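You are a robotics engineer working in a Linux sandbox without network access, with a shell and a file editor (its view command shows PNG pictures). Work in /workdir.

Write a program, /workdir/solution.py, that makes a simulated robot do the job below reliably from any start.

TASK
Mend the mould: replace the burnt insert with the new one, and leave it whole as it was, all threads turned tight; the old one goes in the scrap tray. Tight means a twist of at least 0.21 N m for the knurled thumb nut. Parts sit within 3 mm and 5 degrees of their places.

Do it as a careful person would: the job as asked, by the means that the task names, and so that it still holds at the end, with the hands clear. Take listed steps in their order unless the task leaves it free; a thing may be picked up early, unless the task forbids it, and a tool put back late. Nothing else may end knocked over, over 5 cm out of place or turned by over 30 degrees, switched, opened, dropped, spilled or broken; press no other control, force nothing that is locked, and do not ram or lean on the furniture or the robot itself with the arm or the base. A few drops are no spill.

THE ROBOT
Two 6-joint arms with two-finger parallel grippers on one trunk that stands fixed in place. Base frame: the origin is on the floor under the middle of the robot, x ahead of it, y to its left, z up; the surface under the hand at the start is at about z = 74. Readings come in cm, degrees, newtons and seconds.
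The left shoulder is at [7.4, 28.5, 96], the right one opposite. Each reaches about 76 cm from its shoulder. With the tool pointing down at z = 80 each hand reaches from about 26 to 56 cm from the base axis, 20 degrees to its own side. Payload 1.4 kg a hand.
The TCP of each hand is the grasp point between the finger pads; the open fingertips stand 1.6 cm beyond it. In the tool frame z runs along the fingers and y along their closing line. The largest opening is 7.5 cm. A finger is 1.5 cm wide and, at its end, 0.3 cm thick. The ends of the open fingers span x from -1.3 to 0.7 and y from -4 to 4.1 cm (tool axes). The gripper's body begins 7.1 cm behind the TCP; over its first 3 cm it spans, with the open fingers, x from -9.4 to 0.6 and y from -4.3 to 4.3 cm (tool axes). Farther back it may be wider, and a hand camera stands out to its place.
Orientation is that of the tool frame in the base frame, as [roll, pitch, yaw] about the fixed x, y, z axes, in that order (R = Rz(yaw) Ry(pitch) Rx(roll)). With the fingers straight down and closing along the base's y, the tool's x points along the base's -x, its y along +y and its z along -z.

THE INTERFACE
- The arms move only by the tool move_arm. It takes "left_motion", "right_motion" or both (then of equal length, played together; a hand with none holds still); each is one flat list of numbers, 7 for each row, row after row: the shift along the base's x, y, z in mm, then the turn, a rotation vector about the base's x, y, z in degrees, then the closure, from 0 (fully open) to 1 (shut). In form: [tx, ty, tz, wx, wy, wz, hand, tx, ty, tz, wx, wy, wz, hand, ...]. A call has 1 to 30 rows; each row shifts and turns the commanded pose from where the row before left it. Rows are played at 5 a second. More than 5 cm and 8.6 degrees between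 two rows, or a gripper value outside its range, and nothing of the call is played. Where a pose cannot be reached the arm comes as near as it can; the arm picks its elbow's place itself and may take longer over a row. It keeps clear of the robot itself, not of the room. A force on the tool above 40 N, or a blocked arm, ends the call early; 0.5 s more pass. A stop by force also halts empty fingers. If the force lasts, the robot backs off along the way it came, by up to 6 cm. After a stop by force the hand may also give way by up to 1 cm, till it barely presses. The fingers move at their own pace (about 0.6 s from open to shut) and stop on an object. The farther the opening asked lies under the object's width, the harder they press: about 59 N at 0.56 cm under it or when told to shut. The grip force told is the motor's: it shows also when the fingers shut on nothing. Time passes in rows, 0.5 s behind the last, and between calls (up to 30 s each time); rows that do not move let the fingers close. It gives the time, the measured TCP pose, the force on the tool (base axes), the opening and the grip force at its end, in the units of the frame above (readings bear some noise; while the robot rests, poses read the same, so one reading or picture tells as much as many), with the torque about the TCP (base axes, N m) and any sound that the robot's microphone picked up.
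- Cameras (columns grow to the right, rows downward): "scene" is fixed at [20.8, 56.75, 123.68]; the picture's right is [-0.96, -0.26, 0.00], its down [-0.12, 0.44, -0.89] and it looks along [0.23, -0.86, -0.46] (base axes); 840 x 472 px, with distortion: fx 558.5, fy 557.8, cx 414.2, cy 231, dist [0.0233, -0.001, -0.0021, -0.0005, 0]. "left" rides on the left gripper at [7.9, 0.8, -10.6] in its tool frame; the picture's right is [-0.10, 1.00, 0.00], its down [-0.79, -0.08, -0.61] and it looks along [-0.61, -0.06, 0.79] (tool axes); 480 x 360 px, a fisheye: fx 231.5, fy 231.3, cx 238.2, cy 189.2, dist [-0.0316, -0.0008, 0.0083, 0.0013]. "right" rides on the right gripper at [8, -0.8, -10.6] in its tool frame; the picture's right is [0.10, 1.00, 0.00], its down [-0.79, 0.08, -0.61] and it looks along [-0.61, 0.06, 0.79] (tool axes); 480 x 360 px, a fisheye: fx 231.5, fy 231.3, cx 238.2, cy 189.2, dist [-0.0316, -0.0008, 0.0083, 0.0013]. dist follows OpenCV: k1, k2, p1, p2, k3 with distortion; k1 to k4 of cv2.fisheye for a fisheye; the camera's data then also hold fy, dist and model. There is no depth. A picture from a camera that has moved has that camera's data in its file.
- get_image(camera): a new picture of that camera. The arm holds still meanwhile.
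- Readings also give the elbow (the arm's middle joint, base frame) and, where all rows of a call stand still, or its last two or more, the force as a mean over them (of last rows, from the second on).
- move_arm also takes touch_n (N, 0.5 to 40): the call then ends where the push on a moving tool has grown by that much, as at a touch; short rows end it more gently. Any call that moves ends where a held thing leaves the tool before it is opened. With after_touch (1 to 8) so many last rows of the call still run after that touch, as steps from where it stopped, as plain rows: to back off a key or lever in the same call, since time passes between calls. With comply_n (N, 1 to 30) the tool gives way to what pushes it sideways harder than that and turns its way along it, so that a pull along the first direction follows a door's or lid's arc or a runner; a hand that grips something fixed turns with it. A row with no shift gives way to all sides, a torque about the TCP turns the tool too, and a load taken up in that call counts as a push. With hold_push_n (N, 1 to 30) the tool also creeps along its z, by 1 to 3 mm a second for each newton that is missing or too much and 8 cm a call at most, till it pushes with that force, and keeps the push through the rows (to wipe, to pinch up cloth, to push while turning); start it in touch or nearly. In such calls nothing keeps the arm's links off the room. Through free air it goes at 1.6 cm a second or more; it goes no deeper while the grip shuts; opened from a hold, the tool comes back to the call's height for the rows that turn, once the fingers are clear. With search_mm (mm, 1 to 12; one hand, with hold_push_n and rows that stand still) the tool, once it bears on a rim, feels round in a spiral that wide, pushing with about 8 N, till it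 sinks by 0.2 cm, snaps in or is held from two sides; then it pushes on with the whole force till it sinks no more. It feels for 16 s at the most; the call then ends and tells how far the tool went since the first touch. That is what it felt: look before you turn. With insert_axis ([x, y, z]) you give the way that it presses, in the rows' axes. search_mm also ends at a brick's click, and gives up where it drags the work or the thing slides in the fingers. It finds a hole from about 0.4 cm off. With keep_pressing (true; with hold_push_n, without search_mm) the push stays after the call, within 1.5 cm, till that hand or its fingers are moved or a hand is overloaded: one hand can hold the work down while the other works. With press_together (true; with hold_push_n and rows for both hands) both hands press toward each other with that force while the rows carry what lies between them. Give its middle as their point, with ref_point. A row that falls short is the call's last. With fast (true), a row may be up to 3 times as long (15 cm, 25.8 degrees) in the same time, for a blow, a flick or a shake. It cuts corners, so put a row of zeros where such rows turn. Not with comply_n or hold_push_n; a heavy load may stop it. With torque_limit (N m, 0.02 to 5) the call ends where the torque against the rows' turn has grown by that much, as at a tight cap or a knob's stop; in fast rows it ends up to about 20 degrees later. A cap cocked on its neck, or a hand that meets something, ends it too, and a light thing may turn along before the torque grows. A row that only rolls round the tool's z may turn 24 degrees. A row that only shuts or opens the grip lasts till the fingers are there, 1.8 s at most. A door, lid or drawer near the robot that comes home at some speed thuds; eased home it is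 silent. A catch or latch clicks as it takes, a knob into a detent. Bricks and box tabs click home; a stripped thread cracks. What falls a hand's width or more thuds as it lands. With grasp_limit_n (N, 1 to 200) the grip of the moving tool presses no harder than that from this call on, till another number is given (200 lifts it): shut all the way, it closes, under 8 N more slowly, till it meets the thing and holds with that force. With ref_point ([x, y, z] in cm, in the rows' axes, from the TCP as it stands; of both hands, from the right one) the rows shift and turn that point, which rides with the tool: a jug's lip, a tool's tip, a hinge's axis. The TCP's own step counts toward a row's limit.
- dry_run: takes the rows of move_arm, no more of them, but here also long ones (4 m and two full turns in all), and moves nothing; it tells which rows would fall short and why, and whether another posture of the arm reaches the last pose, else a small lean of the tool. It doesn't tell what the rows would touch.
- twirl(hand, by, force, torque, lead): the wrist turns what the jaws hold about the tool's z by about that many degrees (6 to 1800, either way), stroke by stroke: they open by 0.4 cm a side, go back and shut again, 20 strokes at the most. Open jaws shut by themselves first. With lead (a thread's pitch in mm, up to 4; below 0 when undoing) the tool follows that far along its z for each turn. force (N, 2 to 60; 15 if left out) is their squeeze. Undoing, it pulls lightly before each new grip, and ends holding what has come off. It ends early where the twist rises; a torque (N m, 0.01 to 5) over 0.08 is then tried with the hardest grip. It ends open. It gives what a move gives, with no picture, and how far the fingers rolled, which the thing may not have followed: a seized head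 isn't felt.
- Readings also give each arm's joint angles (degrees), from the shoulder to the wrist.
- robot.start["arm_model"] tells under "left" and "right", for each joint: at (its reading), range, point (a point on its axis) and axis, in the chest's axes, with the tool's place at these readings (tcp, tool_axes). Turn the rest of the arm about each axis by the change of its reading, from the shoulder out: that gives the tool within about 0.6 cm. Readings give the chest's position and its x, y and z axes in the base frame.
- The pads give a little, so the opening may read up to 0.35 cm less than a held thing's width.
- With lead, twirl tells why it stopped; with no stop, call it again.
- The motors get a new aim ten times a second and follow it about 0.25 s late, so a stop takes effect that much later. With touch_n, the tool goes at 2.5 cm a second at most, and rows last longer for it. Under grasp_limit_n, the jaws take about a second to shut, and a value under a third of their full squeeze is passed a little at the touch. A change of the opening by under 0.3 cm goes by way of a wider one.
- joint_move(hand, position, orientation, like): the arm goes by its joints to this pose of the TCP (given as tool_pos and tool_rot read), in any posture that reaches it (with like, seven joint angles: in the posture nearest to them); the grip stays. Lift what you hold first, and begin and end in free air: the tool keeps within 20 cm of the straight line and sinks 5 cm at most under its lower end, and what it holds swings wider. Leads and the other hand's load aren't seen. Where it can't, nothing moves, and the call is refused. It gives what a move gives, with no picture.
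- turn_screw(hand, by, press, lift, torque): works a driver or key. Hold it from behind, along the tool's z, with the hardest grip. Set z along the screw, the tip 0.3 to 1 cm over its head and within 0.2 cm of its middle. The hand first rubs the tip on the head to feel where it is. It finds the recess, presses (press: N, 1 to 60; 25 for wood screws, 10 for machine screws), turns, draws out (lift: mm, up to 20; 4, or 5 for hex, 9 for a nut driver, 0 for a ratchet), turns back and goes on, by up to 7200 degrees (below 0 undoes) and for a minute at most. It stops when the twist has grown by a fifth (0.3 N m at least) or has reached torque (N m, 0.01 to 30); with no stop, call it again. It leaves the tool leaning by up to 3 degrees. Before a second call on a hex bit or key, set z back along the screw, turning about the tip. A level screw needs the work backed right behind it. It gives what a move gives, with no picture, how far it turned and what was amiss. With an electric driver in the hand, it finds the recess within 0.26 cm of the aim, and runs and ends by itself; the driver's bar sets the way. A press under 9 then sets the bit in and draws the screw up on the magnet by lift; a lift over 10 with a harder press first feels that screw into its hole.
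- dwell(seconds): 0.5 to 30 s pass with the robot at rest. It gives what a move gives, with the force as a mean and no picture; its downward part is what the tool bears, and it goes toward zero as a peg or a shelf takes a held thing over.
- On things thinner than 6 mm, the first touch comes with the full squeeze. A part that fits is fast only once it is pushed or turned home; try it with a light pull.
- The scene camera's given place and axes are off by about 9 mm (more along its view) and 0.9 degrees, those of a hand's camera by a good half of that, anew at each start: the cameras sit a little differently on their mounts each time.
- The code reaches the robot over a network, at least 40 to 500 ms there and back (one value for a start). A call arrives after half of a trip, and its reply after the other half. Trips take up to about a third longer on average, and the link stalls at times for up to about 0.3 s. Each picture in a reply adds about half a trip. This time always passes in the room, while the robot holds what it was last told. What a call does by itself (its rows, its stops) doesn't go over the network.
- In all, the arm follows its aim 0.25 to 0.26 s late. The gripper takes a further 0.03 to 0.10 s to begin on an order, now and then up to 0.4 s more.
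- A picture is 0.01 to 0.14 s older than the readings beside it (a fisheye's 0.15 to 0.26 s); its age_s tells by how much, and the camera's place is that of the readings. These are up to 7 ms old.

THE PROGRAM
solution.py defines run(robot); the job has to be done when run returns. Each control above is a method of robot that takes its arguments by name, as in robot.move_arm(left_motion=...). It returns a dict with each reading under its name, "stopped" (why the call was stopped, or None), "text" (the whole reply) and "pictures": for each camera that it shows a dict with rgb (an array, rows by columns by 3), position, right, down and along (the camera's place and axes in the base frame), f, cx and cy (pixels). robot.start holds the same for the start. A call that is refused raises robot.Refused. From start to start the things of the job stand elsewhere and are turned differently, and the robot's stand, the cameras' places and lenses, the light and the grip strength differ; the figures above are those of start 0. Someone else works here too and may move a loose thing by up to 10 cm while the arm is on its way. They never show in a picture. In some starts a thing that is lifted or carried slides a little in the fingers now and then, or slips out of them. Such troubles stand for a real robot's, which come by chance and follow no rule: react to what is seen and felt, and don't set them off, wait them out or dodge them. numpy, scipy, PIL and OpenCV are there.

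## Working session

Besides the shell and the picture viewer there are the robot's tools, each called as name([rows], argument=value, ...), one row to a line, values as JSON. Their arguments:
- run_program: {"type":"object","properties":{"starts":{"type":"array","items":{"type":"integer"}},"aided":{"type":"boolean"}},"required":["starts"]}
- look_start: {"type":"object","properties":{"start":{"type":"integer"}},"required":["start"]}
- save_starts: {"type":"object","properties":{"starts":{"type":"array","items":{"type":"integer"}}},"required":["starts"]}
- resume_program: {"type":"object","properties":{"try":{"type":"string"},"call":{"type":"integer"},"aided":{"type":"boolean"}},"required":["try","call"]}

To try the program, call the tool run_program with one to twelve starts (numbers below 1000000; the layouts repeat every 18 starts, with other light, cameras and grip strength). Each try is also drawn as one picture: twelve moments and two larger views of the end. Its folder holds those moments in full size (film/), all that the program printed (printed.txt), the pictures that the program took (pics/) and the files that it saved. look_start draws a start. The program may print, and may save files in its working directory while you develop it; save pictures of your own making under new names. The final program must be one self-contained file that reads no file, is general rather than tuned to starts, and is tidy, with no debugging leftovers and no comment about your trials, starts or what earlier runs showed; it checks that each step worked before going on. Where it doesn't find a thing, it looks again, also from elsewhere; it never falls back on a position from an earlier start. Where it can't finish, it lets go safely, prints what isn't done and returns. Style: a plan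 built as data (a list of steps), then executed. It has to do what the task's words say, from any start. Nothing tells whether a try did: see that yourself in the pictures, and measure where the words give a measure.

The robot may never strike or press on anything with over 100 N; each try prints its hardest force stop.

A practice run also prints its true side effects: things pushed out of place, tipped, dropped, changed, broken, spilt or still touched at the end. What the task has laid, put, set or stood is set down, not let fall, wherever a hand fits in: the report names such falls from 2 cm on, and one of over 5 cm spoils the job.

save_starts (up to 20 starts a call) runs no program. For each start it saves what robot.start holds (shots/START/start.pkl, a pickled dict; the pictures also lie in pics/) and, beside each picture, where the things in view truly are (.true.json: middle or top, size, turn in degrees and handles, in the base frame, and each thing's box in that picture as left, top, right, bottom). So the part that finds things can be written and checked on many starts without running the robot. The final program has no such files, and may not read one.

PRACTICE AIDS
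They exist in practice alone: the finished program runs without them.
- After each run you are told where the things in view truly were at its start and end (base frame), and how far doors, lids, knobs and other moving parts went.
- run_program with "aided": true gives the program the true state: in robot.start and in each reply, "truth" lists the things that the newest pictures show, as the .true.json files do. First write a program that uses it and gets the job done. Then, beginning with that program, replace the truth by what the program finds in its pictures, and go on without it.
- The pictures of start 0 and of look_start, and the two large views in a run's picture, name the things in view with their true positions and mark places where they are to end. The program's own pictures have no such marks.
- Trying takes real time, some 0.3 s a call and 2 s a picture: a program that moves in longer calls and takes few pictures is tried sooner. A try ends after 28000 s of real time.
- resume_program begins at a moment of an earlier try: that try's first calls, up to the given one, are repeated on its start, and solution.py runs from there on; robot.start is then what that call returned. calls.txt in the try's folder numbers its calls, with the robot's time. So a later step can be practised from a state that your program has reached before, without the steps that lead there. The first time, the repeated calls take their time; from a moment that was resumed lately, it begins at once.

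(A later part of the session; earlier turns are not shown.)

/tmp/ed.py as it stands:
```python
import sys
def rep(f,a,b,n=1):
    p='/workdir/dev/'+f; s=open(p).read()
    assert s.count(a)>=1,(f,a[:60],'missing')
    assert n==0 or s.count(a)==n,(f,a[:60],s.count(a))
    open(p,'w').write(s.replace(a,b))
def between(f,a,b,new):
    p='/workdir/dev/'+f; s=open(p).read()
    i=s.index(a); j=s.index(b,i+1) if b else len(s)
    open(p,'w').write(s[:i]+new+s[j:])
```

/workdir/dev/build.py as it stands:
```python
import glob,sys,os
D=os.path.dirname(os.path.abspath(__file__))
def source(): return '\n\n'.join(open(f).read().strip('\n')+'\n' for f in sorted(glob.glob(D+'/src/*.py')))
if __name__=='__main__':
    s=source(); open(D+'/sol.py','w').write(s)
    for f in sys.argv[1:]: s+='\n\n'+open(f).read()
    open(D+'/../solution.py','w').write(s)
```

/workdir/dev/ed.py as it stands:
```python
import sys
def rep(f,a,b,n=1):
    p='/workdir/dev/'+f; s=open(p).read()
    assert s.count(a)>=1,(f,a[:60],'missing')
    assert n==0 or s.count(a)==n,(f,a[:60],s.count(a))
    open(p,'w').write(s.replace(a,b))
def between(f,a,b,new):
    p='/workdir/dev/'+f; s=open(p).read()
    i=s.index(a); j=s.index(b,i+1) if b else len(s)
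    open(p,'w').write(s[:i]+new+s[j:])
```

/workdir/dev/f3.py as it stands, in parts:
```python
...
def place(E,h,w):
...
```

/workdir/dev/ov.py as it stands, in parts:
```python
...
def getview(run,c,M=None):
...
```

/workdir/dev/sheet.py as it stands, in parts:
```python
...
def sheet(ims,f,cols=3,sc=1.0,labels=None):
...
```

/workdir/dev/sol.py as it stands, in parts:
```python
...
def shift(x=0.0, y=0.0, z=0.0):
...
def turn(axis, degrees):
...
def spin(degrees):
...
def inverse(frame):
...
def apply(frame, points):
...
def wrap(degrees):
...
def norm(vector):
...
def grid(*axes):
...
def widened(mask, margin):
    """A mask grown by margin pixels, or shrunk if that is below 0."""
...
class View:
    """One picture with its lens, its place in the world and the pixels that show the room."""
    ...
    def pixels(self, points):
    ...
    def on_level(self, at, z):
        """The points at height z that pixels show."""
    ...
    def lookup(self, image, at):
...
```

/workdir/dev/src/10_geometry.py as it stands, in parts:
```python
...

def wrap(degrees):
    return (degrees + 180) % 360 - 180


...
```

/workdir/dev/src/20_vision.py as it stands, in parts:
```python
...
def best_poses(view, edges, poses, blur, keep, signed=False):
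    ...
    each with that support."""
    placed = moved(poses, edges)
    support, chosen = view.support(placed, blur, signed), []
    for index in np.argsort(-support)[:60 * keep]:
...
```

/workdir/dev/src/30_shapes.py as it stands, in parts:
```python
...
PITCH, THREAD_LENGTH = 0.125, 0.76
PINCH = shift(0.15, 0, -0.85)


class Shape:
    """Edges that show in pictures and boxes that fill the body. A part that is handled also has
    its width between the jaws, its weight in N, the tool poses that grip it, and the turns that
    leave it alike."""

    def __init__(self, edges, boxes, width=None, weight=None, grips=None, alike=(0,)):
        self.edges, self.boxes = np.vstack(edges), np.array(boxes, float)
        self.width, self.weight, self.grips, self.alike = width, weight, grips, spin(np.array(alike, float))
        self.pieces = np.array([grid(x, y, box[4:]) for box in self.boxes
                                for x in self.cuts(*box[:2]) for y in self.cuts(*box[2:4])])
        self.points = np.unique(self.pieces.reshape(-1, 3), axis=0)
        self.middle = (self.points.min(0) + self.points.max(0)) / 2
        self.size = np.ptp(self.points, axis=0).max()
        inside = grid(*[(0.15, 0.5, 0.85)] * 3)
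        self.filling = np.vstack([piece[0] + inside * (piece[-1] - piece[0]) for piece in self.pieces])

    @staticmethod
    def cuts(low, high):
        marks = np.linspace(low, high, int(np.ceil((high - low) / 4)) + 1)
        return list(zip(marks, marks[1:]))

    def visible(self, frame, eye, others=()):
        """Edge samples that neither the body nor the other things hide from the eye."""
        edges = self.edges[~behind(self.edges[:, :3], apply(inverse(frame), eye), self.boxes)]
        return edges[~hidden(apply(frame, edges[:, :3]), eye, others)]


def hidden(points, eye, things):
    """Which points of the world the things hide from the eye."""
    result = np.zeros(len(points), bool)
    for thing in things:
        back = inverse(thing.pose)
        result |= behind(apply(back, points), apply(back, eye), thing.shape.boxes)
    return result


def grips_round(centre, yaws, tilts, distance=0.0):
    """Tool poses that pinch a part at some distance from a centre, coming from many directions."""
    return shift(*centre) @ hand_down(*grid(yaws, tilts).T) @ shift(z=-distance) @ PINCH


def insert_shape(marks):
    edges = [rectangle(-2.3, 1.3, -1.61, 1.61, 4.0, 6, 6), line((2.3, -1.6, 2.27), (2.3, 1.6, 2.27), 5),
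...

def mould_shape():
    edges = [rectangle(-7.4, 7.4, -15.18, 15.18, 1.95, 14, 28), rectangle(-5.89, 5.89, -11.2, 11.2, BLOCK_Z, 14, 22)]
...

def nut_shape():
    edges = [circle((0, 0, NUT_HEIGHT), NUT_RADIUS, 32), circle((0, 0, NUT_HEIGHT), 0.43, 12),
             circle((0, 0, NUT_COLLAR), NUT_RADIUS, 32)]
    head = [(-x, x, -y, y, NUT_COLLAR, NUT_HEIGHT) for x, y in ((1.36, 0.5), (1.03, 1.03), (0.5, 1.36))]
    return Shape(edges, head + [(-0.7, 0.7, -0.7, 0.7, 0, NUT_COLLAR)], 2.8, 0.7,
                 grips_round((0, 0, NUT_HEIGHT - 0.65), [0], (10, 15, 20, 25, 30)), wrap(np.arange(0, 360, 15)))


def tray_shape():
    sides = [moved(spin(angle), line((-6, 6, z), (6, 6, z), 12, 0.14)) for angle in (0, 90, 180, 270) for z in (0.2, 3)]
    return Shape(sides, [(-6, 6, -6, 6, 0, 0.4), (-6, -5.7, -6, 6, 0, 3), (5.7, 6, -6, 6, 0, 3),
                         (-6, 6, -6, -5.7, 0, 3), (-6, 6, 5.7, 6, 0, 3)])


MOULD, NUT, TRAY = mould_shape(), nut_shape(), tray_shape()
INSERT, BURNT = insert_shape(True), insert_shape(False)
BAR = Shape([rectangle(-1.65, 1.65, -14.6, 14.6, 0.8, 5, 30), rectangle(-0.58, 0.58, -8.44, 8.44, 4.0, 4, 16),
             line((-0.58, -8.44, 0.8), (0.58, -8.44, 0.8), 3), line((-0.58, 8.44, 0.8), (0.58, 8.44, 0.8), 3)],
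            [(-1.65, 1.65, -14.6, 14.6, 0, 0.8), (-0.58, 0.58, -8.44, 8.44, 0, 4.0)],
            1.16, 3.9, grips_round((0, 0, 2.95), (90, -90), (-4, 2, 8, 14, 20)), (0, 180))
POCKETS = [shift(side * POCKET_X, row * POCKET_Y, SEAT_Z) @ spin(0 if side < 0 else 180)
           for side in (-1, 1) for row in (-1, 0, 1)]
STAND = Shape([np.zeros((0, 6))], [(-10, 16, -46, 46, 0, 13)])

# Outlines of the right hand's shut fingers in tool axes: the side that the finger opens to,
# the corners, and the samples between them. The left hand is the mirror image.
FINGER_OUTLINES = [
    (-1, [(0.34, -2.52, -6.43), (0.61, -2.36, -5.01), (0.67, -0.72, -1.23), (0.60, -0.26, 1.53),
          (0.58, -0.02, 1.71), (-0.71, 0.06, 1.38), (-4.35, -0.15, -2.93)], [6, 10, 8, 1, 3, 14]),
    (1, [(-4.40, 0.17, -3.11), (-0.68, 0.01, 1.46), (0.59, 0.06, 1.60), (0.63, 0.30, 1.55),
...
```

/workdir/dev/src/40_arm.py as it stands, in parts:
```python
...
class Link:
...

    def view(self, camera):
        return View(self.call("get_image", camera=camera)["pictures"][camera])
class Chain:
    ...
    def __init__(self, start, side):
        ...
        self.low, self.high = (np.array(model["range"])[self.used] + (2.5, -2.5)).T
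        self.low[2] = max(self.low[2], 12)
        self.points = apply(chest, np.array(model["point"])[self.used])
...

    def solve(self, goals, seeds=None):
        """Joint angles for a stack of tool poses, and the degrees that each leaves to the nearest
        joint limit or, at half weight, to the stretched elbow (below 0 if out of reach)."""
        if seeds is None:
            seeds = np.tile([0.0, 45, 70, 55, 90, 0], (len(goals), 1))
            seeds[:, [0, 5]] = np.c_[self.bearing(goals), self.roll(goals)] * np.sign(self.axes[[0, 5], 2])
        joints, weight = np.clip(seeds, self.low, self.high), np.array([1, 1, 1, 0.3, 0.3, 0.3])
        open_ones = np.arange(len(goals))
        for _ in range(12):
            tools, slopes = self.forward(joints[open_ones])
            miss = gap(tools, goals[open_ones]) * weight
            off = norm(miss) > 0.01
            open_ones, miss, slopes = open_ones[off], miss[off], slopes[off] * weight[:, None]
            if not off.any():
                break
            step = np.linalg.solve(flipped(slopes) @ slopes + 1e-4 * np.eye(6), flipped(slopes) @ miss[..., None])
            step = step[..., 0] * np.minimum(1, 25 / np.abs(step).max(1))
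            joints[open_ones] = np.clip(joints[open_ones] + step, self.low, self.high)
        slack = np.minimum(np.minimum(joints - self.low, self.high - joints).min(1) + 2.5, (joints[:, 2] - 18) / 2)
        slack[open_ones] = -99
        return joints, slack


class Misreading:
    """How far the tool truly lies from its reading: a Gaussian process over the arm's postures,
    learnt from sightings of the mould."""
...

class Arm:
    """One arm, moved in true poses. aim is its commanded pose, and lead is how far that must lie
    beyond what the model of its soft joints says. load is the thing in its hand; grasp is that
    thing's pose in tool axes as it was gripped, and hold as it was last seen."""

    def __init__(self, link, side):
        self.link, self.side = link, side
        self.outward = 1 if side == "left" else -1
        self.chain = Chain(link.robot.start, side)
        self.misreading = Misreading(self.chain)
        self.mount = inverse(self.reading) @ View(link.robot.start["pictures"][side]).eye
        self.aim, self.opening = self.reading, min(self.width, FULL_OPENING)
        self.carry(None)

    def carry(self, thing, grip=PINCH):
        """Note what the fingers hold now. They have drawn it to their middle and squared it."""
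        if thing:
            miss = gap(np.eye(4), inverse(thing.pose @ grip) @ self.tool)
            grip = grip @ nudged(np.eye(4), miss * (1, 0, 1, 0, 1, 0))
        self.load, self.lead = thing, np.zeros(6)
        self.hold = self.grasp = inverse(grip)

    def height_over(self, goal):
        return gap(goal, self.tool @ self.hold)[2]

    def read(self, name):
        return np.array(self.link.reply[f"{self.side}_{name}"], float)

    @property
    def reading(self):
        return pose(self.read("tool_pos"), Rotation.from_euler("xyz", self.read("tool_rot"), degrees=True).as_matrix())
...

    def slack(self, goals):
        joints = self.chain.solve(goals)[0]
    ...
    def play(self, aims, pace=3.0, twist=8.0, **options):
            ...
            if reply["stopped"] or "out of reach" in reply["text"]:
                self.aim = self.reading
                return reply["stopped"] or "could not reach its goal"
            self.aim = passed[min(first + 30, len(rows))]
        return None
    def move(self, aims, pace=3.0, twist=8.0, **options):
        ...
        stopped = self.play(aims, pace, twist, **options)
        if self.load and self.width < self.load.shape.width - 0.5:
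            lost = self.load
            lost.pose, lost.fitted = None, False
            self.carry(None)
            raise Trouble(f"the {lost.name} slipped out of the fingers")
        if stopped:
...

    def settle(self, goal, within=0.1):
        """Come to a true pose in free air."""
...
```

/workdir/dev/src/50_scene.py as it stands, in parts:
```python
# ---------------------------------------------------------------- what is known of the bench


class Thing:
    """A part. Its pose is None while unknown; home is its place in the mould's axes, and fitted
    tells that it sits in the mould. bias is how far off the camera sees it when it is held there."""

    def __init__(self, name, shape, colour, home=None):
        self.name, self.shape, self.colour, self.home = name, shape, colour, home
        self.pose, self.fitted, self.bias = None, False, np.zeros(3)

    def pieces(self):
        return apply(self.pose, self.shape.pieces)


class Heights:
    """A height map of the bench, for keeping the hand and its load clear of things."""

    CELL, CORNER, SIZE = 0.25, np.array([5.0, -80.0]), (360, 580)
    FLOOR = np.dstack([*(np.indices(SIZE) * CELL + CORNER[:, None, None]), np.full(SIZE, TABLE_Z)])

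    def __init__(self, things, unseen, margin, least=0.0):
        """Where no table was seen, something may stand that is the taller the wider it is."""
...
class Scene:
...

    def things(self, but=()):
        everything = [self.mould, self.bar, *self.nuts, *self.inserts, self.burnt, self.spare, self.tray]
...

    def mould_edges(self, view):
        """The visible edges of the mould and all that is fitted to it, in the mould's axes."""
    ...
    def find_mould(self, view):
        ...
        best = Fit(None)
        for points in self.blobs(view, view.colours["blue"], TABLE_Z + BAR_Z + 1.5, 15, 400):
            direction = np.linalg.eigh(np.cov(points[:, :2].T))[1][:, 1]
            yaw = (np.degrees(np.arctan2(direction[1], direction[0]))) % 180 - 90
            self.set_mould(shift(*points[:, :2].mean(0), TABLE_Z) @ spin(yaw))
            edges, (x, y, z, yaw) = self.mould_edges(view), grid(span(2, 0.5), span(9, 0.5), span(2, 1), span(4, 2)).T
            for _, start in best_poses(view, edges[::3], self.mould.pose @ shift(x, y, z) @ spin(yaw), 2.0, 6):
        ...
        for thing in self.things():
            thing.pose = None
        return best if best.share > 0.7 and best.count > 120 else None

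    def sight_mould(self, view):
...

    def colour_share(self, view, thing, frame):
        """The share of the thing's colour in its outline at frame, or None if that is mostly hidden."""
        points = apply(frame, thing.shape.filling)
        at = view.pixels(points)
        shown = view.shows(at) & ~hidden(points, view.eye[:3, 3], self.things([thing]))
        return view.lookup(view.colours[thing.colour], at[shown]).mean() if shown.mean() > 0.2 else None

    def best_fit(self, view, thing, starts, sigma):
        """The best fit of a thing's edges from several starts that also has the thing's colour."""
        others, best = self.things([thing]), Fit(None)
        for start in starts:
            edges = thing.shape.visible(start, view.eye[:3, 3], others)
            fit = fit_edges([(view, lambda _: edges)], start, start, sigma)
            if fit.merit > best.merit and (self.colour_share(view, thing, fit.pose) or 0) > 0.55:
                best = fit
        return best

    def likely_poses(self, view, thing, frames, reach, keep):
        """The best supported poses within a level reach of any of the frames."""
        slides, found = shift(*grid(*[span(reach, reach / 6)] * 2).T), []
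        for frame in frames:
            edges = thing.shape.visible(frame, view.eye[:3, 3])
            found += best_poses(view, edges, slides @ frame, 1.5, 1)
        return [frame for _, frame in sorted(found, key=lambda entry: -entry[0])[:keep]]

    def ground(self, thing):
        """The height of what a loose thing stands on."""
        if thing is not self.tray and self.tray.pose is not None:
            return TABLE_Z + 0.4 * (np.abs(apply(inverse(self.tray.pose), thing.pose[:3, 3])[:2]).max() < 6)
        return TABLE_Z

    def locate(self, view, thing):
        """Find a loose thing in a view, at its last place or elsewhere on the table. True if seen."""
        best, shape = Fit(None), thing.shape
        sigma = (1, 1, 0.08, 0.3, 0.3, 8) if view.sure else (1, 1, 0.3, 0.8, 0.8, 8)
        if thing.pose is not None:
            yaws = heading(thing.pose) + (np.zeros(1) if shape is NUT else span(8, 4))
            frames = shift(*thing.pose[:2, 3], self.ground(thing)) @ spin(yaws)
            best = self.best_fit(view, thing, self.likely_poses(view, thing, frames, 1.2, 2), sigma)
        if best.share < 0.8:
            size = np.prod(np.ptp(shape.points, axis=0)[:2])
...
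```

View /tmp/s.png

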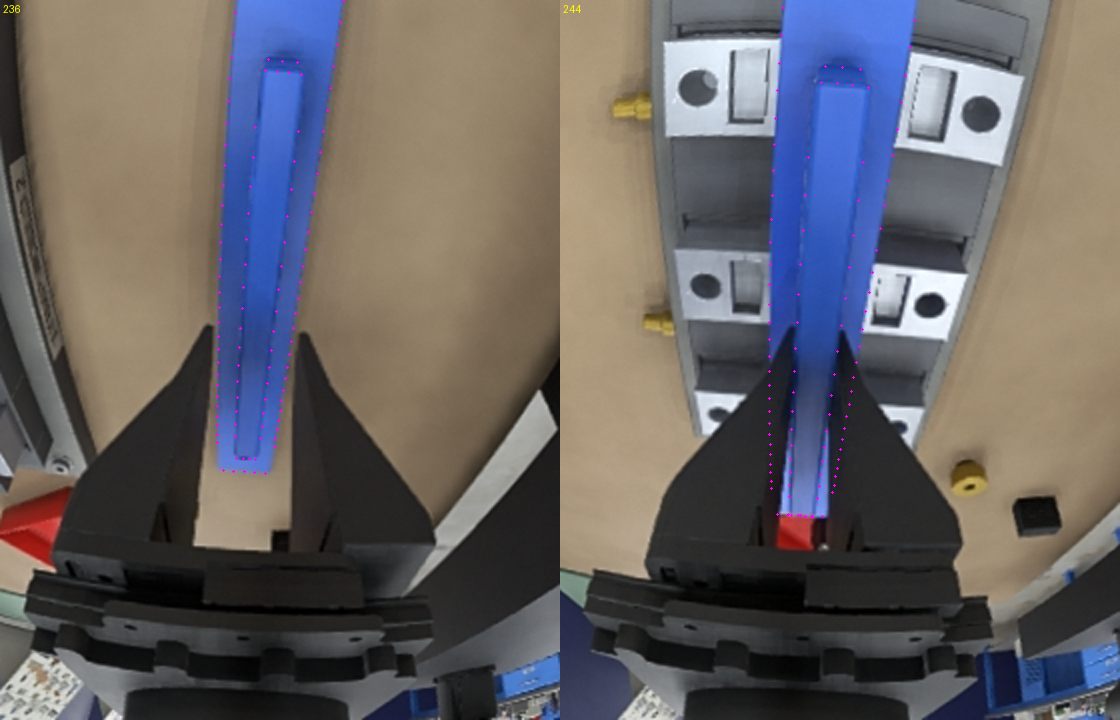

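```bash
cd /workdir/dev; rm -rf src_old2; cp -r src src_old2; cp x_dev.py src_old2/x_dev.txt; cat > /tmp/e1.py <<'E'
from ed import *
between('src/30_shapes.py','class Shape:','def hidden(','''class Shape:
    """Edges that show in pictures and boxes that fill the body. rounds are cylinders about its z,
    each as radius, bottom and top."""

    def __init__(self, edges, boxes, rounds=()):
        self.edges, self.boxes, self.rounds = np.vstack(edges), np.array(boxes, float), rounds
        self.pieces = np.array([grid(x, y, box[4:]) for box in self.boxes
                                for x in self.cuts(*box[:2]) for y in self.cuts(*box[2:4])])
        self.points = np.unique(self.pieces.reshape(-1, 3), axis=0)
        self.middle = (self.points.min(0) + self.points.max(0)) / 2
        self.extent = np.ptp(self.points, axis=0)
        inside = grid(*[(0.12, 0.5, 0.88)] * 3)
        self.filling = np.vstack([piece[0] + inside * (piece[-1] - piece[0]) for piece in self.pieces])

    @staticmethod
    def cuts(low, high):
        marks = np.linspace(low, high, int(np.ceil((high - low) / 4)) + 1)
        return list(zip(marks, marks[1:]))

    def visible(self, frame, eye, others=()):
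        """Edge samples that neither the body nor the other things hide from the eye."""
        edges, own_eye = self.edges, apply(inverse(frame), eye)
        for radius, bottom, top in self.rounds:
            if norm(own_eye[:2]) > 0.3 * norm(own_eye):
                for side in (-1, 1):
                    angle = np.arctan2(own_eye[1], own_eye[0]) + side * np.arccos(radius / norm(own_eye[:2]))
                    x, y = radius * np.cos(angle), radius * np.sin(angle)
                    edges = np.vstack([edges, line((x, y, bottom), (x, y, top), int(3 * (top - bottom)), 0.2)])
        edges = edges[~behind(edges[:, :3], own_eye, self.boxes)]
        return edges[~hidden(apply(frame, edges[:, :3]), eye, others)]

    def grounded(self, frames, level=TABLE_Z):
        """The frames, raised or lowered so that the body's lowest point is at a level."""
        return shift(z=level - apply(frames, self.points)[..., 2].min(-1)) @ frames


class Part(Shape):
    """A shape that is handled.

    weight is in N, widths are those between jaws that close along its x, y and z, and alike are
    the turns that leave it as it is. grips are tool poses for when it stands upright; odd_grips
    (a stack for each closing line) serve when it has fallen. falls are the ways it may then lie,
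    and stages those in which it can be let go to get it upright again, the best first.
    """

    def __init__(self, shape, weight, widths, alike, grips, odd_grips, falls, stages):
        super().__init__(*shape)
        self.weight, self.widths, self.alike = weight, widths, spin(np.array(alike, float))
        self.grips, self.odd_grips, self.falls, self.stages = grips, odd_grips, falls, stages

    def width(self, grip):
        return self.widths[np.abs(grip[:3, 1]).argmax()]


''')
between('src/30_shapes.py','def insert_shape','def mould_shape','''def tipped(*turns):
    """Poses turned by each (x, y) in degrees: first about y, then about x."""
    about_x, about_y = np.array(turns, float).T
    return turn(0, about_x) @ turn(1, about_y)


def insert_shape(marks):
    edges = [rectangle(-2.3, 1.3, -1.61, 1.61, 4.0, 6, 6), line((2.3, -1.6, 2.27), (2.3, 1.6, 2.27), 5),
             rectangle(-2.3, 2.3, -1.6, 1.6, 0.0, 4, 3)]
    for y in (-1.6, 1.6):
        edges += [line((1.3, y, 2.27), (2.3, y, 2.27), 2, 0.3), line((-2.3, y, 0), (-2.3, y, 4), 4, 0.15),
                  line((1.3, y, 2.27), (1.3, y, 4), 2, 0.3), line((2.3, y, 0), (2.3, y, 2.27), 2, 0.3)]
    if marks:
        edges += [circle((-1.19, 0, 4.0), 0.57, 10), rectangle(-0.21, 0.9, -1.19, 1.19, 4.0, 1, 4)]
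    boxes = [(-2.3, 1.3, -1.6, 1.6, 0, 4.0), (1.2, 2.3, -1.6, 1.6, 0, 2.27)]
    ways = np.array([(1, 0), (-1, 0), (0, 1), (0, -1)])
    return Part((edges, boxes), 3.9, (4.6, 3.2, 4.0), [0],
                grips_round((-0.45, 0, 2.0), (0, 180), np.arange(-16, 45, 6), 1.2),
                [grips_round((-0.45, 0, 2.0), (0, 180), ALL_ROUND, 0.8), grips_round((0, 0, 1.5), (90, -90), ALL_ROUND)],
                tipped(*90 * ways, (180, 0)),
                [tipped((0, 0)), tipped(*10 * ways), tipped(*20 * ways), tipped(*90 * ways), tipped(*108 * ways)])


''')
between('src/30_shapes.py','def nut_shape','def tray_shape','''def nut_shape():
    edges = [circle((0, 0, NUT_HEIGHT), NUT_RADIUS, 32), circle((0, 0, NUT_HEIGHT), 0.43, 12),
             circle((0, 0, NUT_COLLAR), NUT_RADIUS, 32), circle((0, 0, 0), 0.75, 14), circle((0, 0, 0), 0.43, 8)]
    boxes = [(-x, x, -y, y, NUT_COLLAR, NUT_HEIGHT) for x, y in ((1.36, 0.5), (1.03, 1.03), (0.5, 1.36))]
    boxes += [(-x, x, -y, y, 0, NUT_COLLAR) for x, y in ((0.68, 0.38), (0.38, 0.68))]
    rounds = [(NUT_RADIUS, NUT_COLLAR, NUT_HEIGHT), (0.75, 0, NUT_COLLAR)]
    return Part((edges, boxes, rounds), 0.7, (2.8, 2.8, NUT_HEIGHT), wrap(np.arange(0, 360, 15)),
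                grips_round((0, 0, NUT_HEIGHT - 0.65), [0], (10, 15, 20, 25, 30)),
                [np.vstack([grips_round((0, 0, z), [0], ALL_ROUND) for z in (1.45, 0.95)])],
                tipped((0, 47), (0, 90), (0, 135), (0, 180)),
                [tipped((0, 0))] + [tipped((0, angle), (0, -angle)) for angle in (10, 18, 90, 104)])


def bar_shape():
    edges = [rectangle(-1.65, 1.65, -14.6, 14.6, 0.8, 8, 26), rectangle(-1.65, 1.65, -14.6, 14.6, 0, 6, 16),
             rectangle(-0.58, 0.58, -8.44, 8.44, 4.0, 7, 16)]
    for end in (-1, 1):
        edges += [line((-0.58, end * 8.44, 0.8), (0.58, end * 8.44, 0.8), 7), circle((0, end * STUD_Y, 0.8), 0.5, 10)]
        edges += [line((x, end * 8.44, 0.8), (x, end * 8.44, 4.0), 3, 0.25) for x in (-0.58, 0.58)]
    boxes = [(-1.65, 1.65, -14.6, 14.6, 0, 0.8), (-0.58, 0.58, -8.44, 8.44, 0, 4.0)]
    flange = shift(-1.45, 0, 0.4) @ turn(1, -90) @ grips_round((0, 0, 0), (90, -90), (0, 10))
    return Part((edges, boxes), 3.9, (1.16, 29.2, 0.8), (0, 180),
                grips_round((0, 0, 2.95), (90, -90), (-4, 2, 8, 14, 20)),
                [grips_round((0, 0, 2.95), (90, -90), np.arange(-16, 33, 8)), flange],
                tipped(*grid((0, 7, -7), (0, 20, 40, 70, 90, 108))),
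                [tipped((0, 0))] + [tipped((0, angle), (0, -angle)) for angle in (25, 35, 43)])


''')
between('src/30_shapes.py','MOULD, NUT, TRAY =','POCKETS =','''MOULD, BAR, NUT, TRAY = mould_shape(), bar_shape(), nut_shape(), tray_shape()
INSERT, BURNT = insert_shape(True), insert_shape(False)
''')
rep('src/30_shapes.py','PINCH = shift(0.15, 0, -0.85)\n','PINCH, ALL_ROUND = shift(0.15, 0, -0.85), np.arange(-180, 180, 6)\n')
rep('src/20_vision.py','''    placed = moved(poses, edges)
''','''    if not len(edges):
        return []
    placed = moved(poses, edges)
''')
E
PYTHONPATH=.:$PYTHONPATH python3 /tmp/e1.py; cat > /tmp/a.py <<'E'
import pickle,glob
for d in sorted(glob.glob('/workdir/runs/014*')):
    try: D=pickle.load(open(d+'/drops.pkl','rb'))
    except Exception: continue
    print(d[-3:],[(n[:7],t,c[1]) for n,t,p,c in D])
E
python3 /tmp/a.py
```

```text
126 [('right n', np.int64(1), 97), ('left nu', np.int64(1), 161), ('clamp b', np.int64(2), 187)]
127 [('right n', np.int64(2), 97), ('left nu', np.int64(1), 161), ('clamp b', np.int64(1), 183), ('new ins', np.int64(2), 213)]
128 [('right n', np.int64(0), 97), ('left nu', np.int64(0), 164), ('clamp b', np.int64(0), 189), ('burnt i', np.int64(4), 212), ('new ins', np.int64(5), 235)]
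130 [('right n', np.int64(5), 99), ('left nu', np.int64(2), 163), ('clamp b', np.int64(1), 191)]
131 [('right n', np.int64(1), 98), ('left nu', np.int64(3), 162), ('clamp b', np.int64(2), 187), ('new ins', np.int64(3), 223)]
132 [('right n', np.int64(2), 100), ('left nu', np.int64(4), 166), ('new ins', np.int64(4), 221)]
133 [('right n', np.int64(4), 97), ('left nu', np.int64(2), 161), ('clamp b', np.int64(0), 184), ('burnt i', np.int64(4), 207)]
134 [('right n', np.int64(0), 99), ('left nu', np.int64(5), 173), ('burnt i', np.int64(5), 202), ('new ins', np.int64(0), 223)]
137 [('right n', np.int64(1), 98), ('left nu', np.int64(2), 166), ('clamp b', np.int64(4), 188), ('burnt i', np.int64(0), 209), ('new ins', np.int64(2), 232)]
138 [('right n', np.int64(3), 97)]
139 [('right n', np.int64(1), 97), ('left nu', np.int64(1), 161), ('clamp b', np.int64(1), 185)]
142 [('right n', np.int64(5), 98), ('left nu', np.int64(5), 177), ('clamp b', np.int64(1), 200), ('new ins', np.int64(1), 232)]
```

```bash
cd /workdir/dev; cat > /tmp/a.py <<'E'
from ov import *
L=[('014_start128',164,(51.9,6.6,77)),('014_start128',166,(51.9,6.6,77)),('014_start130',99,(44.4,-20.9,77.5)),('014_start130',101,(44.4,-20.9,77.5)),('014_start130',103,(44.4,-20.9,77.5)),('014_start126',97,(48.4,-29,80.5)),('014_start128',212,(36.4,-5.4,76.3)),('014_start134',202,(35.1,-14.7,75.6))]
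ims=[]
for run,c,p in L:
    v,poses=getview(run,c); x,y=np.round(v.pixels(np.array(p,float))).astype(int); x=np.clip(x,45,435); y=np.clip(y,45,315)
    ims.append(cv2.resize(v.rgb[y-45:y+45,x-45:x+45].astype(np.uint8),None,fx=3,fy=3,interpolation=cv2.INTER_CUBIC))
sheet(ims,'/tmp/s.png',4,1,[l[1] for l in L])
E
PYTHONPATH=.:$PYTHONPATH python3 /tmp/a.py
```

```text
(no output)
```

View /tmp/s.png

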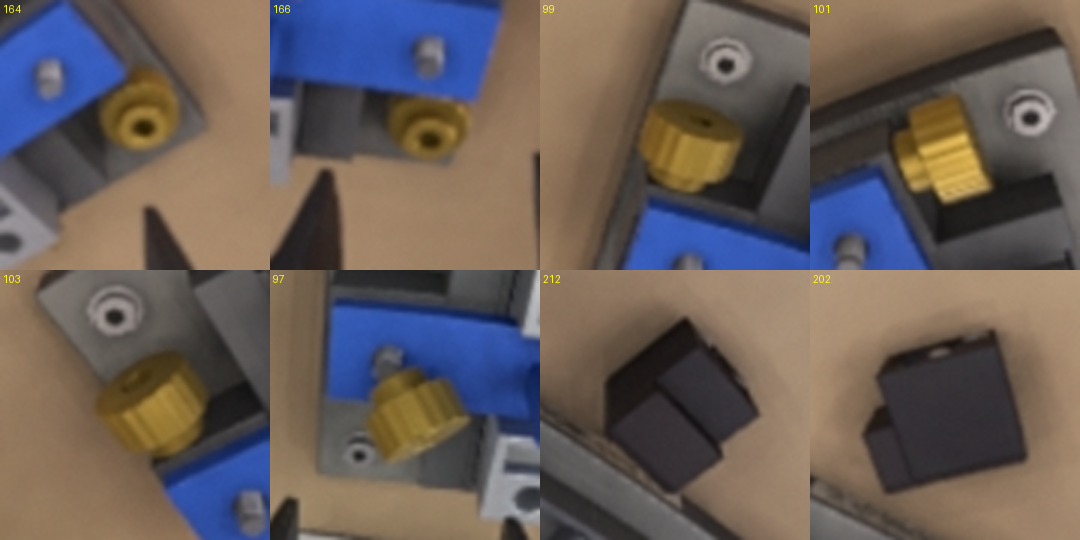

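```bash
cd /workdir/dev; cat > /tmp/e2.py <<'E'
from ed import *
f='src/40_arm.py'
rep('src/30_shapes.py','circle((0, 0, 0), 0.75, 14)','circle((0, 0, 0), 0.8, 14)')
rep('src/30_shapes.py','(0.75, 0, NUT_COLLAR)]','(0.8, 0, NUT_COLLAR)]')
rep('src/30_shapes.py','((0.68, 0.38), (0.38, 0.68))','((0.72, 0.4), (0.4, 0.72))')
rep(f,'self.low[2] = max(self.low[2], 12)','self.low[2] = max(self.low[2], 20)  # a straighter elbow swings wide at the least change')
between(f,'    def solve(','class Misreading','''    def solve(self, goals, seeds=None):
        """Joint angles for a stack of tool poses, or as near as the joints allow, and which poses
        they reach."""
        if seeds is None:
            seeds = np.tile([0.0, 45, 70, 55, 90, 0], (len(goals), 1))
            seeds[:, [0, 5]] = np.c_[self.bearing(goals), self.roll(goals)] * np.sign(self.axes[[0, 5], 2])
        joints, weight = np.clip(seeds, self.low, self.high), np.array([1, 1, 1, 0.3, 0.3, 0.3])
        unsolved = np.arange(len(goals))
        for _ in range(14):
            tools, slopes = self.forward(joints[unsolved])
            miss = gap(tools, goals[unsolved]) * weight
            off = norm(miss) > 0.01
            unsolved, miss, slopes = unsolved[off], miss[off], slopes[off] * weight[:, None]
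            if not off.any():
                break
            pull, now = (flipped(slopes) @ miss[..., None])[..., 0], joints[unsolved]
            movable = ~((now <= self.low) & (pull < 0) | (now >= self.high) & (pull > 0))
            slopes = slopes * movable[:, None]
            step = np.linalg.solve(flipped(slopes) @ slopes + 1e-4 * np.eye(6), (pull * movable)[..., None])[..., 0]
            step *= np.minimum(1, 25 / (np.abs(step).max(1, keepdims=True) + 1e-9))
            joints[unsolved] = np.clip(now + step, self.low, self.high)
        return joints, ~np.isin(np.arange(len(goals)), unsolved)


''')
between(f,'class Arm:','    def height_over(','''class Arm:
    """One arm, moved in true poses.

    aim is its commanded pose, which is only roughly known while adrift, and lead is how far that
    must lie beyond what the model of its soft joints says. load is the thing in its hand; grasp
    is that thing's pose in tool axes as it was gripped or last slid, and hold as it was last seen.
    """

    def __init__(self, link, side):
        self.link, self.side = link, side
        self.outward = 1 if side == "left" else -1
        self.chain = Chain(link.robot.start, side)
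        self.misreading = Misreading(self.chain)
        self.mount = inverse(self.reading) @ View(link.robot.start["pictures"][side]).eye
        self.aim, self.adrift, self.opening = self.reading, False, min(self.width, FULL_OPENING)
        self.carry(None)

    def carry(self, thing, grip=PINCH):
        """Note what the fingers hold now. They have drawn it to their middle and squared it."""
        if thing:
            miss = gap(np.eye(4), inverse(thing.pose @ grip) @ self.tool)
            grip = grip @ nudged(np.eye(4), miss * (1, 0, 1, 0, 1, 0))
        self.load, self.lead, self.slid = thing, np.zeros(6), False
        self.hold = self.grasp = inverse(grip)

    @property
    def load_width(self):
        return self.load.shape.width(inverse(self.grasp))

''')
between(f,'    def slack(','    def view(','''    def strain(self, goals):
        """How near true poses take the arm to its joints' limits or to being stretched; infinite
        for those that it cannot reach."""
        joints = self.chain.solve(goals)[0]
        joints, reached = self.chain.solve(nudged(goals, -self.misreading.at(joints)), joints)
        slack, bend = np.minimum(joints - self.chain.low, self.chain.high - joints).min(1), joints[:, 2]
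        strain = np.maximum(7 - slack, 0) + np.maximum(55 - bend, 0) ** 2 / 25
        return np.where(reached & (slack > 0.5) & (bend > 24), strain, np.inf)

    def aims(self, goals, press=0.0):
        """The commands that bring the tool with its load to true poses, or as near as the joints
        allow. With press it also pushes straight down, so that it would sink that far if it could."""
        goals = np.reshape(goals, (-1, 4, 4))
        joints = self.chain.solve(goals)[0]
        for _ in range(2):
            joints = self.chain.solve(nudged(goals, -self.misreading.at(joints)), joints)[0]
        miss = gap(nudged(self.chain.forward(joints)[0], self.misreading.at(joints)), goals)
        if norm(miss[:, :3]).max() > 8 or norm(miss[:, 3:]).max() > 25:
            raise Trouble(f"the way leads out of the {self.side} arm's reach")
        centre, weight = (self.load.shape.middle, self.load.shape.weight) if self.load else (np.zeros(3), 0)
        give, rise = self.chain.yielding(joints, apply(self.hold, centre))
        return self.feasible(nudged(self.chain.forward(joints + give * (weight - press / rise))[0], self.lead), joints)

    def feasible(self, aims, seeds):
        return self.chain.forward(self.chain.solve(aims, seeds)[0])[0]

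    def circling(self, aims, radius, rows, per_turn=4):
        """Aims on a rocking spiral that winds in from radius to nothing. It shakes the joints loose
        from their friction, and works a load into its place."""
        angle, size = np.arange(rows + 1) * 2 * np.pi / per_turn, np.linspace(radius, 0, rows + 1)
        rocking = min(5, 50 / self.load.shape.extent.max()) if self.load else 5
        x, y = size * np.cos(angle), size * np.sin(angle)
        return nudged(aims, np.c_[x, y, 0 * x, rocking * y, -rocking * x, rocking * size * np.cos(0.7 * angle)])

''')
rep(f,'''                self.aim = self.reading
                return reply["stopped"] or "could not reach its goal"
''','''                self.link.call("dwell", seconds=1.0)
                self.aim, self.adrift = self.reading, True
                return reply["stopped"] or "could not reach its goal"
''')
rep(f,'''        if self.load and self.width < self.load.shape.width - 0.5:
            lost = self.load
            lost.pose, lost.fitted = None, False
            self.carry(None)
''','''        if self.load and self.width < self.load_width - 0.5:
            lost = self.load
            lost.pose = self.tool @ self.hold
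            lost.doubt()
            self.carry(None)
''')
rep(f,'''    def settle(''','''    def shifted(self, aim, step):
        """The aim, moved in the world by a step as far as the arm can follow."""
        return self.feasible((step @ aim)[None], self.joints[None])[0]

    def regain(self):
        """Find the commanded pose again after a stop, in free air."""
        if self.adrift:
            self.move(self.circling(self.aim, 0.3, 10), 1.5)
            self.lead, self.adrift = np.zeros(6), False
            self.aim = self.aims(self.tool)[0]

    def settle(''')

f='src/50_scene.py'
between(f,'class Thing:','class Heights:','''class Thing:
    """A part. pose is where it is believed to be, and found tells that this is vouched for.
    home is its place in the mould's axes, and fitted tells that it sits in or on that."""

    def __init__(self, name, shape, colour, home=None):
        self.name, self.shape, self.colour, self.home = name, shape, colour, home
        self.pose, self.found, self.fitted = None, False, False

    def note(self, frame, fitted=False):
        self.pose, self.found, self.fitted = frame, True, fitted

    def doubt(self):
        self.found = self.fitted = False

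    def pieces(self):
        return apply(self.pose, self.shape.pieces)


''')
between(f,'    def things(','    def mould_edges(','''    def everything(self):
        return [self.mould, self.bar, *self.nuts, *self.inserts, self.burnt, self.spare, self.tray]

    def things(self, but=()):
        return [thing for thing in self.everything() if thing.found and thing not in but]

    def named(self, name):
        return next(thing for thing in self.everything() if thing.name == name)

    def home(self, thing):
        return self.mould.pose @ thing.home

    def put_home(self, thing, rise=0.0):
        thing.note(self.home(thing) @ shift(z=rise), True)

    def at_home(self, thing):
        points = thing.shape.points
        return thing.fitted and (apply(thing.pose, points) - apply(self.home(thing), points))[:, 2].max() < 0.45

    def ground(self, thing):
        """The height of the table, or of the tray's floor, under a thing."""
        if thing is not self.tray and self.tray.found:
            return TABLE_Z + 0.4 * (np.abs(apply(inverse(self.tray.pose), thing.pose[:3, 3])[:2]).max() < 6)
        return TABLE_Z

    def stands(self, thing):
        """Whether a thing stands upright on the table or in the tray."""
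        return lean(thing.pose) < 4 and thing.pose[2, 3] < self.ground(thing) + 0.7

    def heights(self, but, margin, least=0.0):
        things = [thing for thing in self.everything() if thing.pose is not None and thing not in but]
        return Heights([self.stand, *things], ~self.bare, margin, least)

    def set_mould(self, frame):
        self.mould.note(frame)
        for thing in (self.bar, *self.nuts, *self.inserts):
            self.put_home(thing)

''')
rep(f,'''            thing.pose = None
        return best if best.share > 0.7''','''            thing.pose = None
            thing.doubt()
        return best if best.share > 0.7''')
between(f,'    def colour_share(',None,'''    def colour_share(self, view, thing, frame):
        """The share of the thing's colour in its outline at frame, or None if that is mostly hidden."""
        points = apply(frame, thing.shape.filling)
        at = view.pixels(points)
        shown = view.shows(at) & ~hidden(points, view.eye[:3, 3], self.things([thing]))
        return view.lookup(view.colours[thing.colour], at[shown]).mean() if shown.mean() > 0.2 else None

    def likeness(self, view, thing, frame, taken):
        """How well a thing at frame fills a patch of its colour, from 0 to 1. taken are the pixels
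        that other things account for."""
        outline = view.cover(apply(frame, thing.shape.pieces))
        round_about = widened(outline, 6) & ~widened(outline, 2) & view.free & ~taken
        alike = ~view.colours["table"] if thing.colour in DULL else view.colours[thing.colour]
        spill = (alike & round_about).sum() / (round_about.sum() + 30)
        return (self.colour_share(view, thing, frame) or 0) * (1 - spill)

    @staticmethod
    def likely_poses(view, thing, frames, reach, keep):
        """The best supported poses within a level reach (across and along) of any of the frames."""
        slides, ranked = np.c_[grid(*[span(far, far / 5) for far in np.broadcast_to(reach, 2)]), np.zeros(121)], []
        for frame in frames:
            edges = thing.shape.visible(frame, view.eye[:3, 3])
            poses = shift(*apply(spin(heading(frame)), slides).T) @ frame
            for support, start in best_poses(view, edges[::1 + len(edges) // 70], poses, 1.5, 1):
                at = view.pixels(apply(start, thing.shape.filling))
                inside = view.lookup(view.colours[thing.colour] | ~view.free, at).mean()
                ranked.append((support * inside, start))
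        return [start for _, start in sorted(ranked, key=lambda entry: -entry[0])[:keep]]

    def best_fit(self, view, thing, starts, sigma, taken):
        """The best fit of a thing from several starts, with its grade from 0 to 1."""
        others, best = self.things([thing]), (0.0, None)
        for start in starts:
            edges = thing.shape.visible(start, view.eye[:3, 3], others)
            fit = fit_edges([(view, lambda _: edges)], start, start, sigma)
            if fit.share * fit.count / (fit.count + 3) > max(best[0] ** 2, 0.4):
                grade = np.sqrt(fit.share * fit.count / (fit.count + 3) * self.likeness(view, thing, fit.pose, taken))
                best = max(best, (grade, fit.pose), key=lambda entry: entry[0])
        return best

    def rises(self, view, thing):
        """The likeliest poses of a part in or on its place in the mould."""
        home = self.home(thing)
        edges = thing.shape.visible(home, view.eye[:3, 3], self.things([thing]))
        poses = shift(z=np.arange(-0.2, 2.2, 0.05)) @ home
        return [home] + [frame for _, frame in best_poses(view, edges, poses, 1.2, 3)]

    def guesses(self, view, thing, taken, thorough):
        """Ways a thing may lie, the likeliest first: poses to start from, and their leeway."""
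        shape, level = thing.shape, ON_TABLE if view.sure else NEAR_TABLE
        if thorough and thing.pose is not None:
            yaws = spin(np.zeros(1) if shape is NUT else span(8, 4))
            if self.stands(thing):
                frames = shift(*thing.pose[:2, 3], self.ground(thing)) @ spin(heading(thing.pose)) @ yaws
                yield self.likely_poses(view, thing, frames, 1.2, 3), level
            elif thing.found and not thing.fitted:
                yield self.likely_poses(view, thing, thing.pose @ yaws, 1.2, 3), ASKEW
        if thorough and view.sure and thing.home is not None and not any(
                other.fitted and other.home is thing.home for other in self.things([thing])):
            yield self.rises(view, thing), IN_PLACE
        size, reach = shape.extent[0] * shape.extent[1], 0.5 + 0.2 * shape.extent[:2]
        patches = self.patches(view, view.colours[thing.colour] & ~taken, shape.middle[2], 0.4 * size, 6 * size)
        for falls in (None, shape.falls) if thorough and shape is not TRAY else (None,):
            for at in patches:
                frames = self.placings(view, shape, at, falls)
                yield self.likely_poses(view, thing, frames, reach, 6), level if falls is None else ASKEW

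    def placings(self, view, shape, at, falls):
        """Poses of a shape whose middle shows amid some pixels: upright on the table, or else
        fallen in some ways, or on top of the mould."""
        points = view.on_level(at, TABLE_Z + shape.middle[2])
        yaws = np.arange(0, 90, 4) if shape is TRAY else np.arange(0, 360, 15)
        if shape is BAR:
            yaws = direction(points) - 90 + np.add.outer((0, 180)[:1 + (falls is not None)], (-3, 0, 3)).ravel()
        if falls is None:
            turns, levels = spin(yaws[:1] if shape is NUT else yaws), [0]
        else:
            over_mould = np.abs(apply(inverse(self.mould.pose), points.mean(0))[:2]) < (15, 21)
            turns = np.vstack([combined(spin(yaws), falls), spin(yaws[:1] if shape is NUT else yaws)])
            levels = (0, 2, 4, 6) if over_mould.all() and shape in (NUT, BAR) else [0]
        frames = np.vstack([shape.grounded(turns, TABLE_Z + level) for level in levels])
        middles = apply(frames, shape.middle)
        seen = view.on_level(view.pixels(points.mean(0, keepdims=True)), middles[:, 2])
        return shift(*(seen - middles).T) @ frames

    def accounted(self, view, thing):
        """The pixels in which another thing could be mistaken for this one."""
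        others = [other for other in self.things([thing]) if thing.colour in DULL or other.colour == thing.colour]
        pieces = [piece for other in others for piece in other.pieces()]
        if thing.colour == "brass":
            pieces += list(apply(self.mould.pose, HOSE_NIPPLES))
        return view.cover(pieces, 2)

    def locate(self, view, thing, thorough=True):
        """Find a thing in a view. Unless thorough, it must stand plainly on the table. True if seen."""
        taken, best = self.accounted(view, thing), (0.0, None, None)
        for starts, leeway in self.guesses(view, thing, taken, thorough):
            grade, frame = self.best_fit(view, thing, starts, leeway, taken)
            best = max(best, (grade - 0.04 * (leeway is ASKEW), frame, leeway), key=lambda entry: entry[0])
            if best[0] > 0.86:
                break
        grade, frame, leeway = best
        if grade < (0.66 if thorough else 0.76):
            return False
        thing.note(frame, leeway is IN_PLACE)
        return True

    def keep_track(self, view, held):
        """Doubt the loose things whose places look empty, and look out for those that are missing."""
        for thing in (self.tray, self.spare, self.bar, self.burnt, *self.nuts):
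            if thing is held or thing.fitted or thing is self.burnt and thing.home is None:
                continue
            if thing.found and view.sure and norm(thing.pose[:3, 3] - view.eye[:3, 3]) < 35:
                share = self.colour_share(view, thing, thing.pose)
                if share is not None and share < 0.1:
                    thing.doubt()
            if not thing.found:
                self.locate(view, thing, False)

    @staticmethod
    def measure_hold(view, arm):
        """See how the load lies between the fingers, where it can only slide down and swing about
        the pinch. True if seen."""
        shape, eye, pinch = arm.load.shape, view.eye, arm.tool @ inverse(PINCH)
        frame = shift(*pinch[:3, 3]) @ spin(heading(pinch))
        lying = inverse(frame) @ arm.tool @ arm.grasp
        view.eye = inverse(frame) @ arm.tool @ arm.mount
        sights = [(view, lambda change: moved(lying, shape.visible(change @ lying, view.eye[:3, 3])))]
        drop, swing = grid(np.arange(-0.3, 1.25, 0.1), span(15, 1.5)).T
        still = np.eye(4)
        starts = best_poses(view, sights[0][1](still), shift(z=-drop) @ turn(1, swing), 1.2, 2)
        free = max((fit_edges(sights, start, still, (0.08, 0.15, 0.5, 1.0, 6, 1.0), (3, 2, 1.5))
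                    for start in [still] + [start for _, start in starts]), key=lambda fit: fit.merit)
        firm = fit_edges(sights, still, still, (0.06, 0.15, 0.06, 1.0, 0.3, 1.0), (2, 1.5))
        view.eye = eye
        if max(free.share, firm.share) < 0.55:
            return False
        change = gap(still, free.pose)
        slid = free.merit > firm.merit and (change[2] < -0.22 or abs(change[4]) > 14 / shape.extent.max())
        arm.hold = inverse(arm.tool) @ frame @ (free if slid else firm).pose @ lying
        if slid:
            arm.grasp, arm.slid = arm.hold, True
        return True
''')
between(f,'''    @staticmethod
    def blobs(''','    def colour_share(','''    @staticmethod
    def patches(view, mask, height, least, most):
        """The pixels of each patch of a mask that covers least to most cm2 at a height over the bench."""
        count, labels = cv2.connectedComponents((widened(widened(mask, -1), 2) & view.free).astype(np.uint8))
        found = []
        for label in np.flatnonzero(np.bincount(labels.ravel())[1:] > 25) + 1:
            at = np.argwhere(labels == label)[:, ::-1]
            points = view.on_level(at, TABLE_Z + height)
            area = cv2.contourArea(cv2.convexHull(points[:, :2].astype(np.float32)))
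            x, y = points[:, :2].mean(0)
            if least < area < most and 17 < x < 75 and abs(y) < 70:
                found.append(at)
        return found

''')
rep(f,'''        for points in self.blobs(view, view.colours["blue"], TABLE_Z + BAR_Z + 1.5, 15, 400):
            direction = np.linalg.eigh(np.cov(points[:, :2].T))[1][:, 1]
            yaw = (np.degrees(np.arctan2(direction[1], direction[0]))) % 180 - 90
            self.set_mould(shift(*points[:, :2].mean(0), TABLE_Z) @ spin(yaw))
''','''        for at in self.patches(view, view.colours["blue"], BAR_Z + 1.5, 15, 400):
            points = view.on_level(at, TABLE_Z + BAR_Z + 1.5)
            self.set_mould(shift(*points[:, :2].mean(0), TABLE_Z) @ spin(direction(points) - 90))
''')
rep(f,'''# ---------------------------------------------------------------- what is known of the bench

''','''# ---------------------------------------------------------------- what is known of the bench

# How freely a fit may shift and turn a thing that is supposed to lie in some way.
ON_TABLE, NEAR_TABLE = (1, 1, 0.08, 0.3, 0.3, 8), (1, 1, 0.3, 0.8, 0.8, 8)
IN_PLACE, ASKEW = (0.06, 0.06, 0.5, 1.5, 1.5, 1.5), (1, 1, 1, 10, 10, 10)
DULL = ("steel", "soot")

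''')
rep('src/10_geometry.py','''def wrap(''','''def direction(points):
    """The direction in which points stretch farthest, from 0 to 180 degrees."""
    x, y = np.linalg.eigh(np.cov(points[:, :2].T))[1][:, 1]
    return np.degrees(np.arctan2(y, x)) % 180


def wrap(''')
rep('src/30_shapes.py','''POCKETS =''','''HOSE_NIPPLES = np.array([grid((7.4, 9.8), (y - 1.2, y + 1.2), (0, 2)) for y in (-6, 6)])
POCKETS =''')
E
PYTHONPATH=.:$PYTHONPATH python3 /tmp/e2.py; cat > /tmp/a.py <<'E'
from ov import *
v,poses=getview('013_start110',244)
M=dict(poses)['mould']
b=View.__new__(View)
m=v.colours['brass']&v.free
for at in Scene.patches(v,m,1,.3,40):
    p=apply(inverse(M),v.on_level(at,75)); print(p.min(0).round(1),p.max(0).round(1))
E
PYTHONPATH=.:$PYTHONPATH python3 /tmp/a.py
```

```text
[ 7.7 -6.8  1. ] [ 9.9 -5.2  1. ]
[7.7 5.1 1. ] [9.9 7.1 1. ]
[-15.6  16.8   1. ] [-11.2  22.7   1. ]
```

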